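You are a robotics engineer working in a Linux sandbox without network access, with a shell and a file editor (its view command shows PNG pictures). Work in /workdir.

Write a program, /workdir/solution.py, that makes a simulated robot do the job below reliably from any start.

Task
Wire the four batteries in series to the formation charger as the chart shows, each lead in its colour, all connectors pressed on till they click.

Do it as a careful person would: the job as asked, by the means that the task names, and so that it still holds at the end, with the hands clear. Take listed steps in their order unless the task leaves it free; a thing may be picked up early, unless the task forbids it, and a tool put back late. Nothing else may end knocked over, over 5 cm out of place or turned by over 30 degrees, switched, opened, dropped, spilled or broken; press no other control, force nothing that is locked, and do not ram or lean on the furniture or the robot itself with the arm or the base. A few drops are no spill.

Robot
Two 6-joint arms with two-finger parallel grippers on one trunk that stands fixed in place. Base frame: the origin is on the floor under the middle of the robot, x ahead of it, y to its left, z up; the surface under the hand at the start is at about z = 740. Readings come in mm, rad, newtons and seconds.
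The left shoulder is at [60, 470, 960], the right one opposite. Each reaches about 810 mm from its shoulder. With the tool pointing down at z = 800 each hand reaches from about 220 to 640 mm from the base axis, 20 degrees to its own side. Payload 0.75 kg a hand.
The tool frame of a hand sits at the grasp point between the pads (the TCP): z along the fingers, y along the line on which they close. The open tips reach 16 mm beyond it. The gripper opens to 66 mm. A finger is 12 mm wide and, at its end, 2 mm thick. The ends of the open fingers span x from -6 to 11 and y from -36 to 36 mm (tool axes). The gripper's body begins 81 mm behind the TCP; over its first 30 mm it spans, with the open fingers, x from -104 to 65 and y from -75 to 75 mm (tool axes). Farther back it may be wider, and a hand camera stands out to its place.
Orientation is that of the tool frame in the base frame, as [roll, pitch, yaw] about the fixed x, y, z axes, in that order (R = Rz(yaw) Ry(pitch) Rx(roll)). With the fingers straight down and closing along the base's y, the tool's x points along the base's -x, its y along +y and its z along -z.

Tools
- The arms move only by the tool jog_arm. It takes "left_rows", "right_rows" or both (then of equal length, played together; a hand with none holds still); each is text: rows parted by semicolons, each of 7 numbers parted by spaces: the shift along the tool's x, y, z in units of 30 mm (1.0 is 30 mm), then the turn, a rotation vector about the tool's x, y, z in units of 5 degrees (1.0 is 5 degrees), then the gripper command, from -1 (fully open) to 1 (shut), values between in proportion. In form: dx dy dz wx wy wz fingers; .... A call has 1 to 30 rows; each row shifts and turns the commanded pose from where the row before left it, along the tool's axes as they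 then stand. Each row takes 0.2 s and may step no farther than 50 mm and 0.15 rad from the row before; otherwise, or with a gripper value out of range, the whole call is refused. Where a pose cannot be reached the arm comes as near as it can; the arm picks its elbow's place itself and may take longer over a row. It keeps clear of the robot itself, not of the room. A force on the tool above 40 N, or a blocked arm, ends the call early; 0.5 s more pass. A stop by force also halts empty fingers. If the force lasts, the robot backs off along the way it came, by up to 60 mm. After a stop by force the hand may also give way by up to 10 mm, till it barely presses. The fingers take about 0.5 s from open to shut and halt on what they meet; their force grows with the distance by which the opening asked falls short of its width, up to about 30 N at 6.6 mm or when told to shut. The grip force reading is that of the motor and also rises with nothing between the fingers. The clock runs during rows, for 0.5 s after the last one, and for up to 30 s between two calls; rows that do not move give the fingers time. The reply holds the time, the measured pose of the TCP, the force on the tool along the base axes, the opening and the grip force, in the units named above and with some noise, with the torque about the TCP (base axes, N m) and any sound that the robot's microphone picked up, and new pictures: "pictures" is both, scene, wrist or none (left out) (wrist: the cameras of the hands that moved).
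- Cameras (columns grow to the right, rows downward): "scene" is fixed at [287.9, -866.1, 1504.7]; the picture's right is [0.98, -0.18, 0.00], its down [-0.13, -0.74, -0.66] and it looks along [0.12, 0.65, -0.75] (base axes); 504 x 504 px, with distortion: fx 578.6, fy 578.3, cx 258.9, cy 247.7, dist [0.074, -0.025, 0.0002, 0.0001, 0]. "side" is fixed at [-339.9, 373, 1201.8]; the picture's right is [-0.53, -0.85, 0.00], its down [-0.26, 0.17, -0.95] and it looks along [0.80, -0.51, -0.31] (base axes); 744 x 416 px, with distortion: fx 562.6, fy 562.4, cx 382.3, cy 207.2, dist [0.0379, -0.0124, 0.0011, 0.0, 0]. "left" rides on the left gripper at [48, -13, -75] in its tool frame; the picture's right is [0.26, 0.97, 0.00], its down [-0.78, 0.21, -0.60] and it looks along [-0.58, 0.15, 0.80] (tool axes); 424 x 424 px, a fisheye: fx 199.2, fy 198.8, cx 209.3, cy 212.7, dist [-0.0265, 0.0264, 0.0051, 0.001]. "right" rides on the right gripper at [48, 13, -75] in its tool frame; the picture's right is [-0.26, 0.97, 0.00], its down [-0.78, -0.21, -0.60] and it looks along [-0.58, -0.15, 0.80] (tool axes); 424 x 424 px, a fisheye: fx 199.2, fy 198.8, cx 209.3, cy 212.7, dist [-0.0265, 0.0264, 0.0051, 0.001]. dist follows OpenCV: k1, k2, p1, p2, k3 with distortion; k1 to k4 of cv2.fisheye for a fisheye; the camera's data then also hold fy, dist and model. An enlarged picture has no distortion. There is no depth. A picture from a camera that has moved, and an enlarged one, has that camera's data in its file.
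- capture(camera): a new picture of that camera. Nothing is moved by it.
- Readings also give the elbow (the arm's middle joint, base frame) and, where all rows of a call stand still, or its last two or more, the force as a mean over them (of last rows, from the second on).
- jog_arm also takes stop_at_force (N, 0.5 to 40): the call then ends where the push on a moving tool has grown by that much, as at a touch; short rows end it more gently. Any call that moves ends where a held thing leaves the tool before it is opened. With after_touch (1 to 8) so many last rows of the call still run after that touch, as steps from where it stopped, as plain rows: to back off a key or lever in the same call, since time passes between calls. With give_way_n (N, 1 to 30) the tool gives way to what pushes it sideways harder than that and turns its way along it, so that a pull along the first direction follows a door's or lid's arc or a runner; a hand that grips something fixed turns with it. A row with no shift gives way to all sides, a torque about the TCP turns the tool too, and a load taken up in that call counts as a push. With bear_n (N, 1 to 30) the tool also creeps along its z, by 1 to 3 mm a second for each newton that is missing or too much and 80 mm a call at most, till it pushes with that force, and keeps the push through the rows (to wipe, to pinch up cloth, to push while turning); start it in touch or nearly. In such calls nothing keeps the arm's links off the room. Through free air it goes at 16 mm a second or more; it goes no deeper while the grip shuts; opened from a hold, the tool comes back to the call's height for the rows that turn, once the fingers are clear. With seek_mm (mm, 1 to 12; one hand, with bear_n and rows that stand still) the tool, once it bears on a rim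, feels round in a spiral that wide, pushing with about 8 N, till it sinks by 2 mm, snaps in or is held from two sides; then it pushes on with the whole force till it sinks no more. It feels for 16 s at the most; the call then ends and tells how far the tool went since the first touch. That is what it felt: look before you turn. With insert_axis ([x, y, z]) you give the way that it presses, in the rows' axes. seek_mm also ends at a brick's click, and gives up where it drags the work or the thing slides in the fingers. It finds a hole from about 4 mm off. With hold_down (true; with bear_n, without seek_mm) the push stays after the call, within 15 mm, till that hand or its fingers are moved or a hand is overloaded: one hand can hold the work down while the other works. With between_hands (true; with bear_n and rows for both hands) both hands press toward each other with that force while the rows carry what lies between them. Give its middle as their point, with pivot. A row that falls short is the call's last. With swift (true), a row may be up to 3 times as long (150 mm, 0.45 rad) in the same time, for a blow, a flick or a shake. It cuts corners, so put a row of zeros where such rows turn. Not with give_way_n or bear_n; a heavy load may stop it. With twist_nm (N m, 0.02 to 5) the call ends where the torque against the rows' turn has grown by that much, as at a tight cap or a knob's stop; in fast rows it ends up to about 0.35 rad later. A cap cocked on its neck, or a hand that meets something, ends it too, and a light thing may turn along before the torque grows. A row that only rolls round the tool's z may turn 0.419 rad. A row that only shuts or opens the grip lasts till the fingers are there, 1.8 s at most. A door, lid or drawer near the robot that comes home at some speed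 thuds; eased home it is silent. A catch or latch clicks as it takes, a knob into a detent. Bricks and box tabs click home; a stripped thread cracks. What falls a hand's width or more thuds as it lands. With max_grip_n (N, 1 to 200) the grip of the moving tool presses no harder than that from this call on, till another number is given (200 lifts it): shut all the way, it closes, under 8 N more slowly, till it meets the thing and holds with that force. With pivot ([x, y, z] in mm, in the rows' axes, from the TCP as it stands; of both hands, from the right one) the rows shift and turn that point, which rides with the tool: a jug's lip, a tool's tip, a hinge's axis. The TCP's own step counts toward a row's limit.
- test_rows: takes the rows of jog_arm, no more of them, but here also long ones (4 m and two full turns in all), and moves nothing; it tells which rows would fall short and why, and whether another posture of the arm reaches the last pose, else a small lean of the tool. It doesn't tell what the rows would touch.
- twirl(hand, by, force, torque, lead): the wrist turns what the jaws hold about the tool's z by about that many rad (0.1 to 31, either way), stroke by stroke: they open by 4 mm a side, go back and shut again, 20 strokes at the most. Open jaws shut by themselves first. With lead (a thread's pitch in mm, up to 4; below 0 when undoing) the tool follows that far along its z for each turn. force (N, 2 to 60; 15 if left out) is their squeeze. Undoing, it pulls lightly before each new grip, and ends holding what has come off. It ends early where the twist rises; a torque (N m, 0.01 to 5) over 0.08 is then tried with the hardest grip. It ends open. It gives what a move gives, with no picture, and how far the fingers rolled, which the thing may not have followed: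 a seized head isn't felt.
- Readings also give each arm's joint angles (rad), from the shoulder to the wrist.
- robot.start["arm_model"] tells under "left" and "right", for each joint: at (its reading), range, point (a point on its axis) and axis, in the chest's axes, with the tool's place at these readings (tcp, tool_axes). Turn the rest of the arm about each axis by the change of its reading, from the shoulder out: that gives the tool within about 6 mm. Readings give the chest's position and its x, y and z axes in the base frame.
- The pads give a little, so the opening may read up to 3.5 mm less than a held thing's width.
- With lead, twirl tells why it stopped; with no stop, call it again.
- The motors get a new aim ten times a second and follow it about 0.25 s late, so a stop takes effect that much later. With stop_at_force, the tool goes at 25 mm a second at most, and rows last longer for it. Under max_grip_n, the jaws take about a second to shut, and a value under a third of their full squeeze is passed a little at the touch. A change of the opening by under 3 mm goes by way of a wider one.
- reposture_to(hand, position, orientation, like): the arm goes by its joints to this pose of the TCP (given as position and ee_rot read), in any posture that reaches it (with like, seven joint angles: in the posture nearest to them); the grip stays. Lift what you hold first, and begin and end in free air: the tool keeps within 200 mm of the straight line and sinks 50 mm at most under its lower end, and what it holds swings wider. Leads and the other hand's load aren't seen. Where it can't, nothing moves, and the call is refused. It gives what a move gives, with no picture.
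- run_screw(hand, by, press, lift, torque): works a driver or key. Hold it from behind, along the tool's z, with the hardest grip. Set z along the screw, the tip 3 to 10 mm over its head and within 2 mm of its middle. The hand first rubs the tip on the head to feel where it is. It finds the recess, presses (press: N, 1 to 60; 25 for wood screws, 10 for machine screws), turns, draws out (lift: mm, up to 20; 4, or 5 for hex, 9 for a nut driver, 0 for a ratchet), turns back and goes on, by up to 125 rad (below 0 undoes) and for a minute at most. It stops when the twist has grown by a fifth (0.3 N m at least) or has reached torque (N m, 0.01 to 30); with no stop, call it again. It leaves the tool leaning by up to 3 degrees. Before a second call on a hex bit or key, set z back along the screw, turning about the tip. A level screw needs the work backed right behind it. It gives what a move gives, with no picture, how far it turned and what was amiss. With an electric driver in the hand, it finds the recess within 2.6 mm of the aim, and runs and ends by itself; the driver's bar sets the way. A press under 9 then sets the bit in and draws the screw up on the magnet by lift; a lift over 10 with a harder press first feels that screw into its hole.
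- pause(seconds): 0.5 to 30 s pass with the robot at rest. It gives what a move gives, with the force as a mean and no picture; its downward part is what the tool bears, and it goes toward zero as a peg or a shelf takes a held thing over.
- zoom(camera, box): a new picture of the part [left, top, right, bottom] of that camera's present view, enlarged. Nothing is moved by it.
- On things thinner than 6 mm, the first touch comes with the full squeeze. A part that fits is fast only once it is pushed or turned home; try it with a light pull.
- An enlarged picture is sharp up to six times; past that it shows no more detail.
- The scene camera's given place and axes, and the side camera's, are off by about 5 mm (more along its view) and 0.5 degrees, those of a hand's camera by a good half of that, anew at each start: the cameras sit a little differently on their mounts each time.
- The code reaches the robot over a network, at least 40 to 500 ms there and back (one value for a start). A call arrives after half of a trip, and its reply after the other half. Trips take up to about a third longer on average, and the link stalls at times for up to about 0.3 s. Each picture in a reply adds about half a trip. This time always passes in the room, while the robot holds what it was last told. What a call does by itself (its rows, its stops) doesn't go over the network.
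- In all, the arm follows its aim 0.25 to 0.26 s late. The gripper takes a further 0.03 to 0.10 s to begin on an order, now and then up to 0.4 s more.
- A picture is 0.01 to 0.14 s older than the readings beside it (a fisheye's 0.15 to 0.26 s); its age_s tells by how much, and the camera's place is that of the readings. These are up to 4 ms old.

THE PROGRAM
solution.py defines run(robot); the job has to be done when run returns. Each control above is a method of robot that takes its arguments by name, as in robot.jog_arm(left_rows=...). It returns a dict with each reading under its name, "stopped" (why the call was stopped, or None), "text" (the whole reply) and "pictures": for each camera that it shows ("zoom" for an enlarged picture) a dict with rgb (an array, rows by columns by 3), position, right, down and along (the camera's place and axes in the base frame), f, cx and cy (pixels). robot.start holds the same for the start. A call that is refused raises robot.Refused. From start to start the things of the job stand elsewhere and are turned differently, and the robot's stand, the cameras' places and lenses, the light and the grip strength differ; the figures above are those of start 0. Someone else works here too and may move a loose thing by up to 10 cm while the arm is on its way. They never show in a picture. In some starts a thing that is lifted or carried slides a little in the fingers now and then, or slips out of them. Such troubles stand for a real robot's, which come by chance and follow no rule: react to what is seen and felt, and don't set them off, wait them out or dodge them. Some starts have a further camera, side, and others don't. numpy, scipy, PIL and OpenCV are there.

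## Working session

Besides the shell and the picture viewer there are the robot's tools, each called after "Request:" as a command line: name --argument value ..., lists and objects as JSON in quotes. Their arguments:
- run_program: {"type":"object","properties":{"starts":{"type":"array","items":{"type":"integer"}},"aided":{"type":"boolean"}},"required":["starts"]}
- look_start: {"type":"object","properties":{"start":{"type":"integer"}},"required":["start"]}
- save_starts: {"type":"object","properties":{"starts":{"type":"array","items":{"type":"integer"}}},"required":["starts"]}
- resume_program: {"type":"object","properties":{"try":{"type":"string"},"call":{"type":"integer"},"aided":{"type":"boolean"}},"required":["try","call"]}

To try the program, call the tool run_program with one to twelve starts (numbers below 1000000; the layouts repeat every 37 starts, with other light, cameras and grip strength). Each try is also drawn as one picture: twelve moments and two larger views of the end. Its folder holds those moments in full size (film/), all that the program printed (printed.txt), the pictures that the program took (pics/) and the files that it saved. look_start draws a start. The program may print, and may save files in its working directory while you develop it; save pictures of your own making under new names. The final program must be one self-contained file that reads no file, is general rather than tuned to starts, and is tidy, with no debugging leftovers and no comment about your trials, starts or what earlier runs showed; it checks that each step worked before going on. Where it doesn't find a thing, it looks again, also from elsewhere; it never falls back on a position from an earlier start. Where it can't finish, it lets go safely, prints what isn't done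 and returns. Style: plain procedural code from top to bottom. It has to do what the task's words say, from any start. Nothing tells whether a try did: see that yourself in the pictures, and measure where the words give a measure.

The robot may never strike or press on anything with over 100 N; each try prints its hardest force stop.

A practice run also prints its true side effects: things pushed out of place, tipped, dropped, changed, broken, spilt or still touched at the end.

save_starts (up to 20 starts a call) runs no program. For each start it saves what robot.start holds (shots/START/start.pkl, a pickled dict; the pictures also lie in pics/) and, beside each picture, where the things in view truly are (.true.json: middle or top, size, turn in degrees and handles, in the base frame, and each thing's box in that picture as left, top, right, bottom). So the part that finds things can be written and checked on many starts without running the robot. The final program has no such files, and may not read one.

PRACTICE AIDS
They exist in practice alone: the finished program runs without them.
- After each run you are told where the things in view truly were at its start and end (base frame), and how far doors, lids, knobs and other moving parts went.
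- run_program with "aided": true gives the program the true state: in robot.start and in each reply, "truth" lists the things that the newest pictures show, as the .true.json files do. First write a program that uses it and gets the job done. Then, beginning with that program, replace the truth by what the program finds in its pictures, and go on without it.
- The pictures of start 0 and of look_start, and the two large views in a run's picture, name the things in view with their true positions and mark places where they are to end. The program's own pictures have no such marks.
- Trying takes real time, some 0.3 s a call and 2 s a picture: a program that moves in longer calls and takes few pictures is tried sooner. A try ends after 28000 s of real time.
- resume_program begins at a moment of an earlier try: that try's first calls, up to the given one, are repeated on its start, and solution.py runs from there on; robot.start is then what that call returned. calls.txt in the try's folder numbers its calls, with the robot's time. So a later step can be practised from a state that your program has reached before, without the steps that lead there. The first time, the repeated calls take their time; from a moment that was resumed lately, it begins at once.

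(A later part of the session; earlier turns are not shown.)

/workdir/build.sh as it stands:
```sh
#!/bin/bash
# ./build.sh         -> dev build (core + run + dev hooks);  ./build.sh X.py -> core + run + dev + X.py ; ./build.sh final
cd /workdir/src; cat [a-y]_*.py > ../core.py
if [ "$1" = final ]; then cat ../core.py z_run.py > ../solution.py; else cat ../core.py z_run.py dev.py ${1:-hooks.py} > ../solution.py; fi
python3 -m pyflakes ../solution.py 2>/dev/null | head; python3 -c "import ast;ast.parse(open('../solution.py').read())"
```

```bash
cd /workdir; cat src/f_job.py src/z_run.py src/dev.py src/hooks.py; cat vis.py
```

```text
# ---------------------------------------------------------------- the job

def done(link):
    return all(post in world.plugged for post in link.posts)


def count_loose(colour):
    return sum(post not in world.plugged for link in LINKS if link.colour == colour for post in link.posts)


def observe(colour):
    """Finds the loose connectors of a colour, and their cables; looks farther while some are missing."""
    near, far = ('right', 'left') if colour == 'black' else ('left', 'right')
    views, count = [], count_loose(colour)
    for stage, side in enumerate((near, 'strips', far)):
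        views += survey(LOOKOUTS[side])
        world.loose = []
        found = find_connectors(views, colour, count, [753])
        if stage and len(found) < count:
            found = find_connectors(views, colour, count, [753, 775, 795, 815])
        if len(found) == count:
            break
    for other in COLOURS:
        if other != colour and count_loose(other) and (stage or 'black' not in (colour, other)):
            find_connectors(views, other, count_loose(other), [753])
    for name in {connector.colour for connector in world.loose}:
        pair_up(views, name)
    return found


def pair_up(views, colour):
    """Gives each loose connector of a colour its lead's other end, how sure that is, and the course of its cable."""
    loose = [connector for connector in world.loose if connector.colour == colour]
    ends = loose + [world.plugged[post] for link in LINKS if link.colour == colour and not done(link) for post in link.posts if post in world.plugged]
    cables = trace_cables(views, colour, ends) if len(ends) > 1 else {}
    ways = sorted((sum(cables[pair][0] - 24 for pair in pairs), pairs) for pairs in pairings(list(range(len(ends))), count_loose(colour) - len(loose)))
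    for pair in ways[0][1]:
        cost, course = cables[pair]
        for one, other in (pair, pair[::-1]):
            ends[one].partner = ends[other]
            ends[one].sureness = min([total - ways[0][0] for total, pairs in ways if pair not in pairs], default=99)
            ends[one].cable = np.linspace(course[:-1], course[1:], 3, endpoint=False).reshape(-1, 3) if cost < 15 else None


def rate_options(link, connectors):
    """For each connector, free post and arm the cost of plugging, with the grasp for it; the best first."""
    posts, kinds, options = [post for post in link.posts if post not in world.plugged], grasps(), []
    for arm in world.arms:
        picks = [(connector, pick_costs(arm, connector, kinds)) for connector in connectors if norm(connector.middle - arm.shoulder) < 780]
        for post in posts if picks else ():
            seats = seat_costs(arm, post, kinds.poses[0, kinds.direct])
            for connector, pick in picks:
                partner = connector.partner.middle if len(posts) == 2 and connector.partner is not None else None
                cost, grasp, direct = best_grasp(kinds, pick, seats, boot_costs(link, post, partner), 3.5 + 0.7 * len(world.set_down))
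                options.append(Record(cost=cost, arm=arm, connector=connector, post=post, grasp=grasp, direct=direct,
                                      drag=0.0 if partner is None else drag_cost(connector, post)))
    return sorted(options, key=lambda option: min(option.cost, 12) + option.drag + 0.0001 * norm(option.connector.middle - option.arm.shoulder))


def drag_cost(connector, post):
    """The cost of dragging the lead's other end past other connectors to where it will lie, and of the want of room there."""
    spot, top = landing(connector.partner.middle, post), place(seat_pose(post, 0), (0, 0, 20))
    others = [other for other in world.loose if other is not connector and other is not connector.partner]
    passed = sum(rod_distance(other.middle, connector.partner.middle, spot, 0) < 35 for other in others)
    crowd = sum(ramp(norm(other.middle - spot), 80, 25) for other in others)
    return 0.3 * passed + 0.7 * crowd + spot_costs(spot[None])[0] + 0.001 * norm(connector.middle - top)


def advance(link):
    """One step towards plugging a link: looks, then plugs a connector or lays one where it can be plugged from."""
    connectors = observe(link.colour)
    first = next((world.plugged[post] for post in link.posts if post in world.plugged), None)
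    if first is not None:
        connectors = [connector for connector in connectors if connector.partner is first]
    if not connectors:
        return
    option = rate_options(link, connectors)[0]
    connector = option.connector
    if not examine(option.arm, connector):
        return
    option = rate_options(link, [connector])[0]
    make_way(option.arm)
    held = pick(option.arm, connector, option.grasp) if np.isfinite(option.cost) else None
    if held is not None:
        world.loose = [other for other in world.loose if other is not connector]
        anchor = connector.middle if connector.partner is None else connector.partner.middle
        if option.direct:
            plug(option.arm, held, link, option.post, anchor)
        else:
            set_down(option.arm, held, anchor, option.post)


def run(robot):
    world.robot, world.arms = robot, [new_arm(name, robot.start) for name in ('left', 'right')]
    note(robot.start)
    for arm in world.arms:
        resume(arm)
        park(arm)
    first = find_fixture()
    views = []
    for arm in sorted(world.arms, key=lambda arm: arm is not first):
        make_way(arm)
        views += calibrate_arm(arm)
    for view in views:
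        aim_view(view)
        classify(view)
    find_chart(views + survey(LOOKOUTS['strips']))
    for link in LINKS:
        world.set_down, world.failed_grasps = [], []
        for _ in range(9):
            if not done(link):
                advance(link)
    for arm in world.arms:
        park(arm)
    print('plugged', list(world.plugged))
import os,re,pickle,time
np.set_printoptions(precision=2,suppress=True,linewidth=200)
def startno():
    m=re.search(r'start(\d+)',os.getcwd()); return int(m.group(1)) if m else 0
DOWN=np.diag([-1.,1,-1])
def ori(yaw,tilt,roll=0): return turn(2,np.radians(yaw))@turn(1,-np.radians(tilt))@turn(0,np.radians(roll))@DOWN
def boot(robot):
    world.robot=robot; world.arms=[new_arm(h,robot.start) for h in('left','right')]; world.matches=[]; world.fixture=None
    note(robot.start)
    for a in world.arms: resume(a)
def cons(r,col=''): return [t for t in r['truth'] if t['name'].endswith(col+' connector')]
def cal(robot,which=('right','left')):
    boot(robot)
    for a in world.arms: park(a)
    first=find_fixture(); V=[]
    for a in sorted(world.arms,key=lambda a:a is not first):
        if a.name in which: V+=calibrate_arm(a)
        park(a)
    for a in world.arms: print(a.name,np.degrees(a.offset).round(1),a.mount_error[:3].round(1),[(len(m.marks),round(float(np.sqrt((m.miss**2).mean())),2)) for m in world.matches if m.view.arm is a])
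    print('fixture',world.fixture[:2,3],np.degrees(world.fixture[1,0]).round(2),world.reply['time'])
    return V
def save(name,*x):
    w=dict(vars(world)); w['robot']=None; w['reply']={k:v for k,v in w['reply'].items() if k!='pictures'}
    pickle.dump((w,*x),open(name,'wb'))
def restore(name,robot=None):
    w,*x=pickle.load(open(name,'rb')); vars(world).update(w); world.robot=robot
    return x
FIXT={}
_run=run
TRUTH={}
def fmt(x):
    if isinstance(x,np.ndarray) and x.shape==(4,4): return 'T'+str(x[:3,3].round(1))
    if isinstance(x,Record): return getattr(x,'name',None) or (desc(x.pose) if hasattr(x,'pose') else '')
    if isinstance(x,(list,tuple)): return ''
    return str(x)
def loc(p): return place(inverse(world.fixture),p)
def desc(T):
    m=loc(place(T,(0,0,16.5)))
    return f"({m[0]:.1f},{m[1]:.1f},{m[2]:.1f}) tilt {np.degrees(np.arccos(np.clip(T[2,2],-1,1))):.0f} top@{np.degrees(np.arctan2(T[1,2],T[0,2])):.0f} boot@{np.degrees(np.arctan2(T[1,0],T[0,0])):.0f}/{np.degrees(np.arcsin(T[2,0])):.0f}"
def gdesc(G):
    H=inverse(G); p=place(G,PINCH); z=G[:3,2]
    return f"lean {np.degrees(np.arctan2(G[2,0],-G[2,2])):.0f} s {p[2]:.1f} off {np.hypot(*p[:2]):.1f} around {np.degrees(np.arctan2(-G[0,1],G[1,1])):.0f}"
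def truth(p):
    if not TRUTH.get('t'): return ''
    o=np.append(np.round((world.fixture[:2,3]-(25,0))/50)*50+(25,0),0)
    t=min(TRUTH['t'],key=lambda t:norm(t['centre']-o-loc(p)))
    return f"| true {t['centre']-o} err {(loc(p)-(t['centre']-o)).round(1)} tilt {t['tilt']} yaw {t['yaw']}"
def log(*a): print(f"[{world.reply['time']:.0f}s #{NC[0]}]",*a)
NC=[0]; SAVED=[]
def hook(name,after):
    f=globals()[name]
    def g(*a,**k):
        t0=time.process_time(); r=f(*a,**k); dt=time.process_time()-t0
        m=after(r,*a,**k)
        if m is not None: log(name,m,f'cpu {dt:.0f}' if dt>4 else '')
        return r
    globals()[name]=g
def keep(tag,*x):
    m=world.matches; world.matches=[]; o=[a.optics for a in world.arms]
    for a in world.arms: a.optics=a.optics and Record(**{**vars(slim(a.optics)),'rgb':np.zeros((424,424,0))})
    save(f'{NC[0]:04d}_{tag}.pkl',*x,TRUTH.get('t')); world.matches=m
    for a,v in zip(world.arms,o): a.optics=v
LAST={}
def slim(v):
    w=Record(**vars(v))
    for k in('maps','hand','reach','bare','gaps'): vars(w).pop(k,None)
    return w
def a_obs(r,col):
    return col+''.join(f"\n      {c.colour[:3]} {desc(c.pose)} flaw {c.flaw:.2f} -> {None if c.partner is None else (loc(c.partner.middle)[:2].round(),round(float(c.sureness),1),c.cable is not None)}" for c in world.loose)
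hook('observe',a_obs)
def a_find(r,views,col): keep('find_'+col,[slim(v) for v in views])
hook('pair_up',a_find)
hook('rate_options',lambda r,l,c:'; '.join(f"{o.cost:.2f}+{o.drag:.2f} {o.arm.name} {loc(o.connector.middle)[:2].round()} {o.post} {gdesc(o.grasp)} {'' if o.direct else 'MOVE'}" for o in r[:1]))
def a_insp(r,arm,t,*a): LAST['insp']=r
hook('inspect',a_insp)
def a_ex(r,arm,c):
    keep('exam',[slim(v) for v in LAST['insp']],c.colour,c.middle); return f"{r} {desc(c.pose)} flaw {c.flaw:.2f} margin {c.margin:.0f} {truth(c.middle)}"
hook('examine',a_ex)
def a_cu(r,*a): LAST['cu']=r
hook('close_up',a_cu)
def a_ll(r,arm,c):
    keep('last',slim(LAST['cu']),c.colour,c.pose); return 'gone' if r is None else f"{(place(r,(0,0,16.5))-c.middle).round(1)}"
hook('last_look',a_ll)
hook('grip',lambda r,arm,o,*a:f"{o} -> {r}" if o==0 else None)
def a_pick(r,arm,c,g):
    LAST['held']=r; return 'FAILED' if r is None else gdesc(inverse(r))+f" q {joints(arm).round(2)}"
hook('pick',a_pick)
hook('resting_poses',lambda r,arm,held,*a:desc(r[0]@held) if r else 'NONE')
def a_ih(r,arm,col,h):
    LAST['held']=r; keep('hand',slim(LAST['cu']),col,h,r); T=tool(arm)@r
    return f"{gdesc(inverse(r))} mouth moved {(r[:3,3]-h[:3,3]).round(1)} now {desc(T)} {truth(place(T,(0,0,16.5)))}"
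hook('look_in_hand',a_ih)
hook('carry',lambda r,arm,h,*a:None if r else f"FAILED w {world.reply[arm.name+'_width']}")
TR=[]
def traced(name):
    f=globals()[name]
    def g(arm,*a):
        global send
        s0=send; L=[]; post=a[0] if isinstance(a[0],str) else LAST.get('post'); LAST['post']=post; held=LAST['held']
        def send(arm,aims,rest=1):
            r=s0(arm,aims,rest); e=loc((tool(arm)@held)[:3,3] if name!='press_top' else place(tool(arm),(2.9,0,16)))-(*POSTS[post],0); f=world.reply.get(arm.name+'_mean force')
            L.append(f"({e[0]:.1f},{e[1]:.1f},{e[2]:.1f}"+(f"|{f[2]:.0f}" if f is not None else '')+f"{'*' if world.reply.get('heard') else ''})"); return r
        pre=''
        if name=='lower_on_post':
            c0=world.clicks
            T=tool(arm)@held; m=place(T,(0,0,16.5))
            if TRUTH.get('t'): close_up(arm,m,32)
            pre=f"q {joints(arm).round(2)} {desc(T)} {truth(m)}\n      "
        try: r=f(arm,*a)
        finally: send=s0
        if name=='lower_on_post':
            T=tool(arm)@held; L.append(f" END {(loc(T[:3,3])-(*POSTS[post],0)).round(1)} {'CLICK' if world.clicks>c0 else ''} {LAST.get('seek')}")
        log(name,post,'OK' if r is not None and r is not False else 'FAILED',pre+''.join(L)); return r
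    globals()[name]=g
for n in('lower_on_post','bear_down','press_top'): traced(n)
hook('resume',lambda r,arm:LAST.get('text') if world.matches else None)
_send=send
def send(arm,aims,rest=1):
    r=_send(arm,aims,rest)
    if len(aims): LAST['text']=f"lead {((arm.aim-arm.read)*1e3).round()} q {arm.read.round(2)}"
    return r
hook('set_down',lambda r,*a:'done')
hook('travel',lambda r,*a:None if r else 'FAILED')
hook('find_chart',lambda r,*a:f"{loc(world.chart[:3,3]).round()} {world.chart_width} fixture {world.fixture[:2,3].round(1)} res {np.mean([norm(m.miss).mean() for m in world.matches]):.2f} n {len(world.matches)}")
class Rb:
    def __init__(s,robot): s.robot=robot; s.start=robot.start
    def __getattr__(s,k):
        if k=='Refused': return s.robot.Refused
        def f(**kw):
            r=getattr(s.robot,k)(**kw); NC[0]+=1
            if 'seek_mm' in kw: LAST['seek']=str(r['stopped']).split('):')[-1].split('; the comm')[0][:40]+str([l.split(':')[1] for l in r['text'].split('\n') if 'first touch' in l])
            if r.get('truth') and r.get('pictures'): TRUTH['t']=[t for t in r['truth'] if 'connector' in t['name']] or TRUTH.get('t')
            if world.reply and 'seek_mm' not in kw and (r.get('stopped') or (r.get('heard') and 'snap' not in str(r['heard']))): log('!!',k,r.get('stopped'),r.get('heard'))
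            return r
        return f
def run(robot):
    import sys,traceback; sys.stdout=open('log.txt','w',buffering=1)
    try: _run(Rb(robot))
    except Exception: print(traceback.format_exc())
    log('END',len(world.plugged),'plugged; cpu',round(time.process_time()))
exec(open('/workdir/core.py').read()); exec(open('/workdir/src/dev.py').read())
from mont import mont
import glob
def draw(view,poses,cols=((0,255,0),(255,255,0),(255,0,255)),gain=1.0):
    im=np.clip(255*(view.rgb/255.)**(1/gain),0,255).astype(np.uint8).copy(); a=np.linspace(0,2*np.pi,25)
    for T,c in zip(poses,list(cols)*9):
        if T is None: continue
        for z,r in((0,11),(0,6),(33,11)):
            cv2.polylines(im,[project(view,place(T,np.column_stack([r*np.cos(a),r*np.sin(a),z+0*a]))).round().astype(np.int32)],False,c,1)
        cv2.polylines(im,[project(view,place(T,[(11,0,20),(21,0,20)])).round().astype(np.int32)],False,c,2)
    return im
```

```bash
cd /workdir; ./build.sh; wc -l solution.py
```

```text
1634 solution.py
```

Request:
run_program --starts '[0,1,2,3,5,8,9,10]' --aided true

```text
start 0: the program ran to its end; ended at 1519 s after 772 calls; force stops 0; side effects: none; picture: runs/022_start0/film.png
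truly, at the start (base frame, mm): red lead middle [507.0, 180.0, 768.0]; red connector middle [438.0, 232.0, 756.0], turned 63.0 degrees; red connector middle [540.0, 55.0, 756.0], turned 117.0 degrees; black lead middle [363.0, -355.0, 749.0]; black connector middle [274.0, -423.0, 756.0], turned 53.0 degrees; black connector middle [479.0, -379.0, 756.0], turned 169.0 degrees; black lead middle [379.0, -419.0, 749.0]; black connector middle [284.0, -479.0, 756.0], turned 112.0 degrees; black connector middle [489.0, -431.0, 756.0], turned 91.0 degrees; black lead middle [370.0, -541.0, 752.0]; black connector middle [499.0, -565.0, 756.0], turned -162.0 degrees; black connector middle [286.0, -539.0, 756.0], turned 123.0 degrees; blue lead middle [549.0, 257.0, 752.0]; blue connector middle [467.0, 180.0, 756.0], turned 15.0 degrees; blue connector middle [505.0, 326.0, 756.0], turned 8.0 degrees; wiring chart middle [732.0, -81.0, 873.0], turned -78.0 degrees
truly, at the end (base frame, mm): red lead middle [354.0, -9.0, 887.0]; red connector middle [363.0, 71.0, 849.0], turned -104.0 degrees; red connector middle [362.0, -26.0, 847.0], turned -151.0 degrees; black lead middle [466.0, -159.0, 873.0]; black connector middle [487.0, -187.0, 849.0], turned -104.0 degrees; black connector middle [488.0, -115.0, 848.0], turned 101.0 degrees; black lead middle [352.0, -157.0, 850.0]; black connector middle [364.0, -114.0, 847.0], turned 157.0 degrees; black connector middle [363.0, -186.0, 847.0], turned -133.0 degrees; black lead middle [392.0, -269.0, 843.0]; black connector middle [487.0, -274.0, 847.0], turned -124.0 degrees; black connector middle [363.0, -273.0, 847.0], turned -144.0 degrees; blue lead middle [502.0, 32.0, 857.0]; blue connector middle [485.0,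 70.0, 848.0], turned 77.0 degrees; blue connector middle [487.0, -26.0, 847.0], turned -74.0 degrees; knurled thumb nut middle [350.0, -640.0, 750.0], turned -90.0 degrees

start 1: the program ran to its end; ended at 3670 s after 1571 calls; force stops 0; side effects: none; picture: runs/022_start1/film.png
truly, at the start (base frame, mm): red lead middle [583.0, 346.0, 765.0]; red connector middle [598.0, 467.0, 756.0], turned -142.0 degrees; red connector middle [635.0, 279.0, 756.0], turned -128.0 degrees; black lead middle [302.0, -28.0, 749.0]; black connector middle [350.0, 34.0, 756.0], turned 145.0 degrees; black connector middle [321.0, -62.0, 756.0], turned -77.0 degrees; black lead middle [442.0, -330.0, 759.0]; black connector middle [332.0, -327.0, 756.0], turned -95.0 degrees; black connector middle [540.0, -279.0, 756.0], turned -61.0 degrees; black lead middle [410.0, -365.0, 755.0]; black connector middle [322.0, -385.0, 756.0], turned -179.0 degrees; black connector middle [529.0, -341.0, 756.0], turned 146.0 degrees; blue lead middle [482.0, 418.0, 749.0]; blue connector middle [387.0, 361.0, 756.0], turned 83.0 degrees; blue connector middle [569.0, 371.0, 757.0], turned 84.0 degrees
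truly, at the end (base frame, mm): red lead middle [526.0, 235.0, 847.0]; red connector middle [591.0, 279.0, 778.0], turned 174.0 degrees; red connector middle [413.0, 220.0, 847.0], turned -19.0 degrees; black lead middle [441.0, -144.0, 844.0]; black connector middle [537.0, -124.0, 848.0], turned -174.0 degrees; black connector middle [413.0, -124.0, 847.0], turned -131.0 degrees; black lead middle [560.0, 17.0, 829.0]; black connector middle [537.0, -35.0, 848.0], turned -31.0 degrees; black connector middle [536.0, 35.0, 848.0], turned -170.0 degrees; black lead middle [437.0, -6.0, 843.0]; black connector middle [415.0, 37.0, 848.0], turned 109.0 degrees; black connector middle [414.0, -36.0, 848.0], turned -60.0 degrees; blue lead middle [565.0, 217.0, 846.0]; blue connector middle [537.0, 220.0, 847.0], turned 75.0 degrees; blue connector middle [537.0, 124.0, 847.0], turned 22.0 degrees; knurled thumb nut middle [400.0, -490.0, 750.0], turned -90.0 degrees

start 2: the program ran to its end; ended at 2124 s after 1077 calls; force stops 1, the hardest at 40 N; side effects: none; picture: runs/022_start2/film.png
truly, at the start (base frame, mm): red lead middle [501.0, 306.0, 758.0]; red connector middle [476.0, 234.0, 756.0], turned 4.0 degrees; red connector middle [449.0, 298.0, 756.0], turned 101.0 degrees; black lead middle [512.0, -487.0, 749.0]; black connector middle [557.0, -378.0, 756.0], turned -65.0 degrees; black connector middle [435.0, -522.0, 756.0], turned -77.0 degrees; black lead middle [602.0, -442.0, 753.0]; black connector middle [667.0, -341.0, 756.0], turned 170.0 degrees; black connector middle [542.0, -520.0, 756.0], turned -66.0 degrees; black lead middle [365.0, -502.0, 754.0]; black connector middle [277.0, -532.0, 756.0], turned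 157.0 degrees; black connector middle [487.0, -483.0, 756.0], turned -128.0 degrees; blue lead middle [374.0, 238.0, 758.0]; blue connector middle [283.0, 222.0, 756.0], turned -105.0 degrees; blue connector middle [489.0, 266.0, 756.0], turned 131.0 degrees; knurled thumb nut middle [350.0, -640.0, 750.0], turned -90.0 degrees
truly, at the end (base frame, mm): red lead middle [352.0, 52.0, 850.0]; red connector middle [363.0, 70.0, 847.0], turned 80.0 degrees; red connector middle [363.0, -27.0, 847.0], turned 157.0 degrees; black lead middle [316.0, -173.0, 851.0]; black connector middle [363.0, -186.0, 847.0], turned -100.0 degrees; black connector middle [363.0, -115.0, 847.0], turned 153.0 degrees; black lead middle [508.0, -117.0, 823.0]; black connector middle [487.0, -114.0, 848.0], turned 25.0 degrees; black connector middle [487.0, -185.0, 847.0], turned -34.0 degrees; black lead middle [395.0, -305.0, 849.0]; black connector middle [489.0, -273.0, 848.0], turned -111.0 degrees; black connector middle [363.0, -274.0, 848.0], turned -96.0 degrees; blue lead middle [498.0, 20.0, 846.0]; blue connector middle [487.0, 69.0, 847.0], turned 61.0 degrees; blue connector middle [487.0, -25.0, 850.0], turned 146.0 degrees; knurled thumb nut middle [350.0, -640.0, 750.0], turned -90.0 degrees

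start 3: the program ran to its end; ended at 2499 s after 1060 calls; force stops 0; side effects: none; picture: runs/022_start3/film.png
truly, at the start (base frame, mm): red lead middle [408.0, 333.0, 756.0]; red connector middle [324.0, 316.0, 756.0], turned 166.0 degrees; red connector middle [529.0, 361.0, 756.0], turned -113.0 degrees; black lead middle [388.0, -249.0, 749.0]; black connector middle [331.0, -278.0, 756.0], turned -174.0 degrees; black connector middle [461.0, -190.0, 756.0], turned -48.0 degrees; black lead middle [434.0, -283.0, 749.0]; black connector middle [334.0, -328.0, 756.0], turned 34.0 degrees; black connector middle [538.0, -283.0, 756.0], turned -138.0 degrees; black lead middle [551.0, -127.0, 802.0]; black connector middle [567.0, -171.0, 757.0], turned 177.0 degrees; black connector middle [590.0, -129.0, 757.0], turned 80.0 degrees; blue lead middle [450.0, 423.0, 756.0]; blue connector middle [335.0, 371.0, 756.0], turned 57.0 degrees; blue connector middle [541.0, 416.0, 756.0], turned -8.0 degrees
truly, at the end (base frame, mm): red lead middle [370.0, 197.0, 850.0]; red connector middle [414.0, 124.0, 847.0], turned -142.0 degrees; red connector middle [414.0, 220.0, 847.0], turned 157.0 degrees; black lead middle [591.0, -127.0, 820.0]; black connector middle [537.0, -37.0, 848.0], turned -64.0 degrees; black connector middle [662.0, -158.0, 751.0], turned -170.0 degrees; black lead middle [371.0, -29.0, 838.0]; black connector middle [413.0, 36.0, 847.0], turned -118.0 degrees; black connector middle [413.0, -36.0, 847.0], turned -117.0 degrees; black lead middle [617.0, 58.0, 834.0]; black connector middle [538.0, 36.0, 847.0], turned 85.0 degrees; black connector middle [642.0, 17.0, 756.0], turned 39.0 degrees; blue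 lead middle [556.0, 170.0, 843.0]; blue connector middle [537.0, 220.0, 847.0], turned 50.0 degrees; blue connector middle [537.0, 123.0, 851.0], turned 107.0 degrees; knurled thumb nut middle [400.0, -490.0, 750.0], turned -90.0 degrees

start 5: the program ran to its end; ended at 2887 s after 1306 calls; force stops 2, the hardest at 42 N; side effects: none; picture: runs/022_start5/film.png
truly, at the start (base frame, mm): red lead middle [612.0, 135.0, 756.0]; red connector middle [606.0, 6.0, 756.0], turned 121.0 degrees; black lead middle [398.0, -345.0, 753.0]; black connector middle [324.0, -374.0, 756.0], turned -172.0 degrees; black connector middle [529.0, -329.0, 757.0], turned -153.0 degrees; black lead middle [401.0, -540.0, 752.0]; black connector middle [345.0, -439.0, 756.0], turned -92.0 degrees; black connector middle [491.0, -526.0, 756.0], turned -109.0 degrees; black lead middle [371.0, -335.0, 755.0]; black connector middle [310.0, -223.0, 756.0], turned -61.0 degrees; black connector middle [431.0, -342.0, 756.0], turned -83.0 degrees; blue lead middle [456.0, 287.0, 750.0]; blue connector middle [334.0, 271.0, 756.0], turned 48.0 degrees
truly, at the end (base frame, mm): red lead middle [514.0, 38.0, 824.0]; red connector middle [414.0, 23.0, 848.0], turned 4.0 degrees; red connector middle [590.0, 75.0, 751.0], turned 74.0 degrees; black lead middle [462.0, -222.0, 857.0]; black connector middle [536.0, -137.0, 848.0], turned -99.0 degrees; black connector middle [413.0, -224.0, 847.0], turned -61.0 degrees; black lead middle [395.0, -118.0, 847.0]; black connector middle [413.0, -136.0, 847.0], turned -97.0 degrees; black connector middle [413.0, -64.0, 848.0], turned -101.0 degrees; black lead middle [450.0, -246.0, 824.0]; black connector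 middle [443.0, -280.0, 755.0], turned 157.0 degrees; black connector middle [536.0, -222.0, 849.0], turned -134.0 degrees; blue lead middle [590.0, 98.0, 794.0]; blue connector middle [537.0, 119.0, 847.0], turned 57.0 degrees; blue connector middle [647.0, 108.0, 751.0], turned 173.0 degrees; knurled thumb nut middle [400.0, -590.0, 750.0], turned -90.0 degrees

start 8: the program ran to its end; ended at 1797 s after 857 calls; force stops 1, the hardest at 40 N; side effects: none; picture: runs/022_start8/film.png
truly, at the start (base frame, mm): red lead middle [375.0, 334.0, 758.0]; red connector middle [263.0, 325.0, 756.0], turned -84.0 degrees; red connector middle [472.0, 360.0, 756.0], turned 22.0 degrees; black lead middle [368.0, -237.0, 752.0]; black connector middle [274.0, -272.0, 756.0], turned -164.0 degrees; black connector middle [476.0, -231.0, 756.0], turned 92.0 degrees; black lead middle [404.0, -372.0, 765.0]; black connector middle [411.0, -423.0, 756.0], turned -160.0 degrees; black connector middle [445.0, -390.0, 756.0], turned 43.0 degrees; black lead middle [368.0, -360.0, 748.0]; black connector middle [274.0, -383.0, 756.0], turned -42.0 degrees; black connector middle [479.0, -339.0, 756.0], turned -156.0 degrees; blue lead middle [384.0, 394.0, 753.0]; blue connector middle [283.0, 369.0, 756.0], turned 120.0 degrees; blue connector middle [490.0, 417.0, 756.0], turned -71.0 degrees
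truly, at the end (base frame, mm): red lead middle [348.0, 193.0, 854.0]; red connector middle [363.0, 220.0, 848.0], turned 87.0 degrees; red connector middle [363.0, 124.0, 848.0], turned 151.0 degrees; black lead middle [504.0, -19.0, 838.0]; black connector middle [489.0, -36.0, 848.0], turned -7.0 degrees; black connector middle [486.0, 36.0, 847.0], turned 178.0 degrees; black lead middle [436.0, -157.0, 849.0]; black connector middle [487.0, -124.0, 847.0], turned -111.0 degrees; black connector middle [363.0, -124.0, 847.0], turned -64.0 degrees; black lead middle [357.0, -44.0, 867.0]; black connector middle [363.0, 36.0, 847.0], turned -133.0 degrees; black connector middle [363.0, -36.0, 847.0], turned -115.0 degrees; blue lead middle [499.0, 153.0, 842.0]; blue connector middle [487.0, 219.0, 847.0], turned 79.0 degrees; blue connector middle [486.0, 125.0, 851.0], turned -50.0 degrees; knurled thumb nut middle [350.0, -490.0, 750.0], turned -90.0 degrees

start 9: the program ran to its end; ended at 1532 s after 749 calls; force stops 1, the hardest at 40 N; side effects: none; picture: runs/022_start9/film.png
truly, at the start (base frame, mm): red lead middle [662.0, 220.0, 750.0]; red connector middle [607.0, 210.0, 756.0], turned -81.0 degrees; red connector middle [660.0, 235.0, 756.0], turned 99.0 degrees; black lead middle [347.0, -430.0, 753.0]; black connector middle [274.0, -474.0, 756.0], turned 148.0 degrees; black connector middle [479.0, -429.0, 756.0], turned 154.0 degrees; black lead middle [360.0, -460.0, 750.0]; black connector middle [368.0, -487.0, 756.0], turned 153.0 degrees; black connector middle [376.0, -551.0, 756.0], turned 83.0 degrees; black lead middle [512.0, -504.0, 753.0]; black connector middle [520.0, -603.0, 756.0], turned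 -150.0 degrees; black connector middle [506.0, -392.0, 756.0], turned 0.0 degrees; blue lead middle [376.0, 206.0, 749.0]; blue connector middle [284.0, 171.0, 756.0], turned 77.0 degrees; blue connector middle [488.0, 216.0, 756.0], turned -128.0 degrees
truly, at the end (base frame, mm): red lead middle [362.0, -12.0, 836.0]; red connector middle [362.0, 20.0, 848.0], turned 51.0 degrees; red connector middle [363.0, -76.0, 848.0], turned -179.0 degrees; black lead middle [494.0, -208.0, 862.0]; black connector middle [488.0, -237.0, 849.0], turned -87.0 degrees; black connector middle [487.0, -162.0, 848.0], turned 68.0 degrees; black lead middle [355.0, -204.0, 845.0]; black connector middle [363.0, -236.0, 847.0], turned -127.0 degrees; black connector middle [364.0, -165.0, 847.0], turned 64.0 degrees; black lead middle [400.0, -322.0, 841.0]; black connector middle [363.0, -323.0, 848.0], turned -117.0 degrees; black connector middle [487.0, -324.0, 847.0], turned -73.0 degrees; blue lead middle [493.0, 12.0, 840.0]; blue connector middle [487.0, -76.0, 847.0], turned 31.0 degrees; blue connector middle [487.0, 21.0, 847.0], turned 179.0 degrees; red-tipped plate group middle [615.0, 500.0, 873.0], turned 0.0 degrees

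start 10: the program ran to its end; ended at 1176 s after 511 calls; force stops 0; side effects: none; picture: runs/022_start10/film.png
truly, at the start (base frame, mm): red lead middle [421.0, 268.0, 749.0]; red connector middle [324.0, 217.0, 756.0], turned 4.0 degrees; red connector middle [529.0, 261.0, 756.0], turned -172.0 degrees; black lead middle [448.0, -333.0, 752.0]; black connector middle [324.0, -373.0, 756.0], turned 13.0 degrees; black connector middle [529.0, -329.0, 756.0], turned -62.0 degrees; black lead middle [447.0, -374.0, 753.0]; black connector middle [334.0, -429.0, 756.0], turned 72.0 degrees; black connector middle [539.0, -384.0, 756.0], turned 64.0 degrees; black lead middle [448.0, -476.0, 749.0]; black connector middle [324.0, -483.0, 756.0], turned -8.0 degrees; black connector middle [528.0, -440.0, 756.0], turned -87.0 degrees; blue lead middle [458.0, 314.0, 751.0]; blue connector middle [334.0, 271.0, 756.0], turned -4.0 degrees; blue connector middle [539.0, 315.0, 756.0], turned 67.0 degrees
truly, at the end (base frame, mm): red lead middle [388.0, 103.0, 864.0]; red connector middle [413.0, 120.0, 847.0], turned 58.0 degrees; red connector middle [413.0, 24.0, 847.0], turned 174.0 degrees; black lead middle [540.0, -97.0, 842.0]; black connector middle [537.0, -136.0, 847.0], turned -60.0 degrees; black connector middle [537.0, -64.0, 847.0], turned -20.0 degrees; black lead middle [409.0, -99.0, 866.0]; black connector middle [413.0, -64.0, 847.0], turned 156.0 degrees; black connector middle [413.0, -136.0, 848.0], turned -134.0 degrees; black lead middle [485.0, -222.0, 839.0]; black connector middle [413.0, -225.0, 848.0], turned -15.0 degrees; black connector middle [537.0, -224.0, 847.0], turned -114.0 degrees; blue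 lead middle [545.0, 108.0, 858.0]; blue connector middle [537.0, 120.0, 847.0], turned 39.0 degrees; blue connector middle [536.0, 25.0, 847.0], turned 95.0 degrees; knurled thumb nut middle [400.0, -590.0, 750.0], turned -90.0 degrees
```

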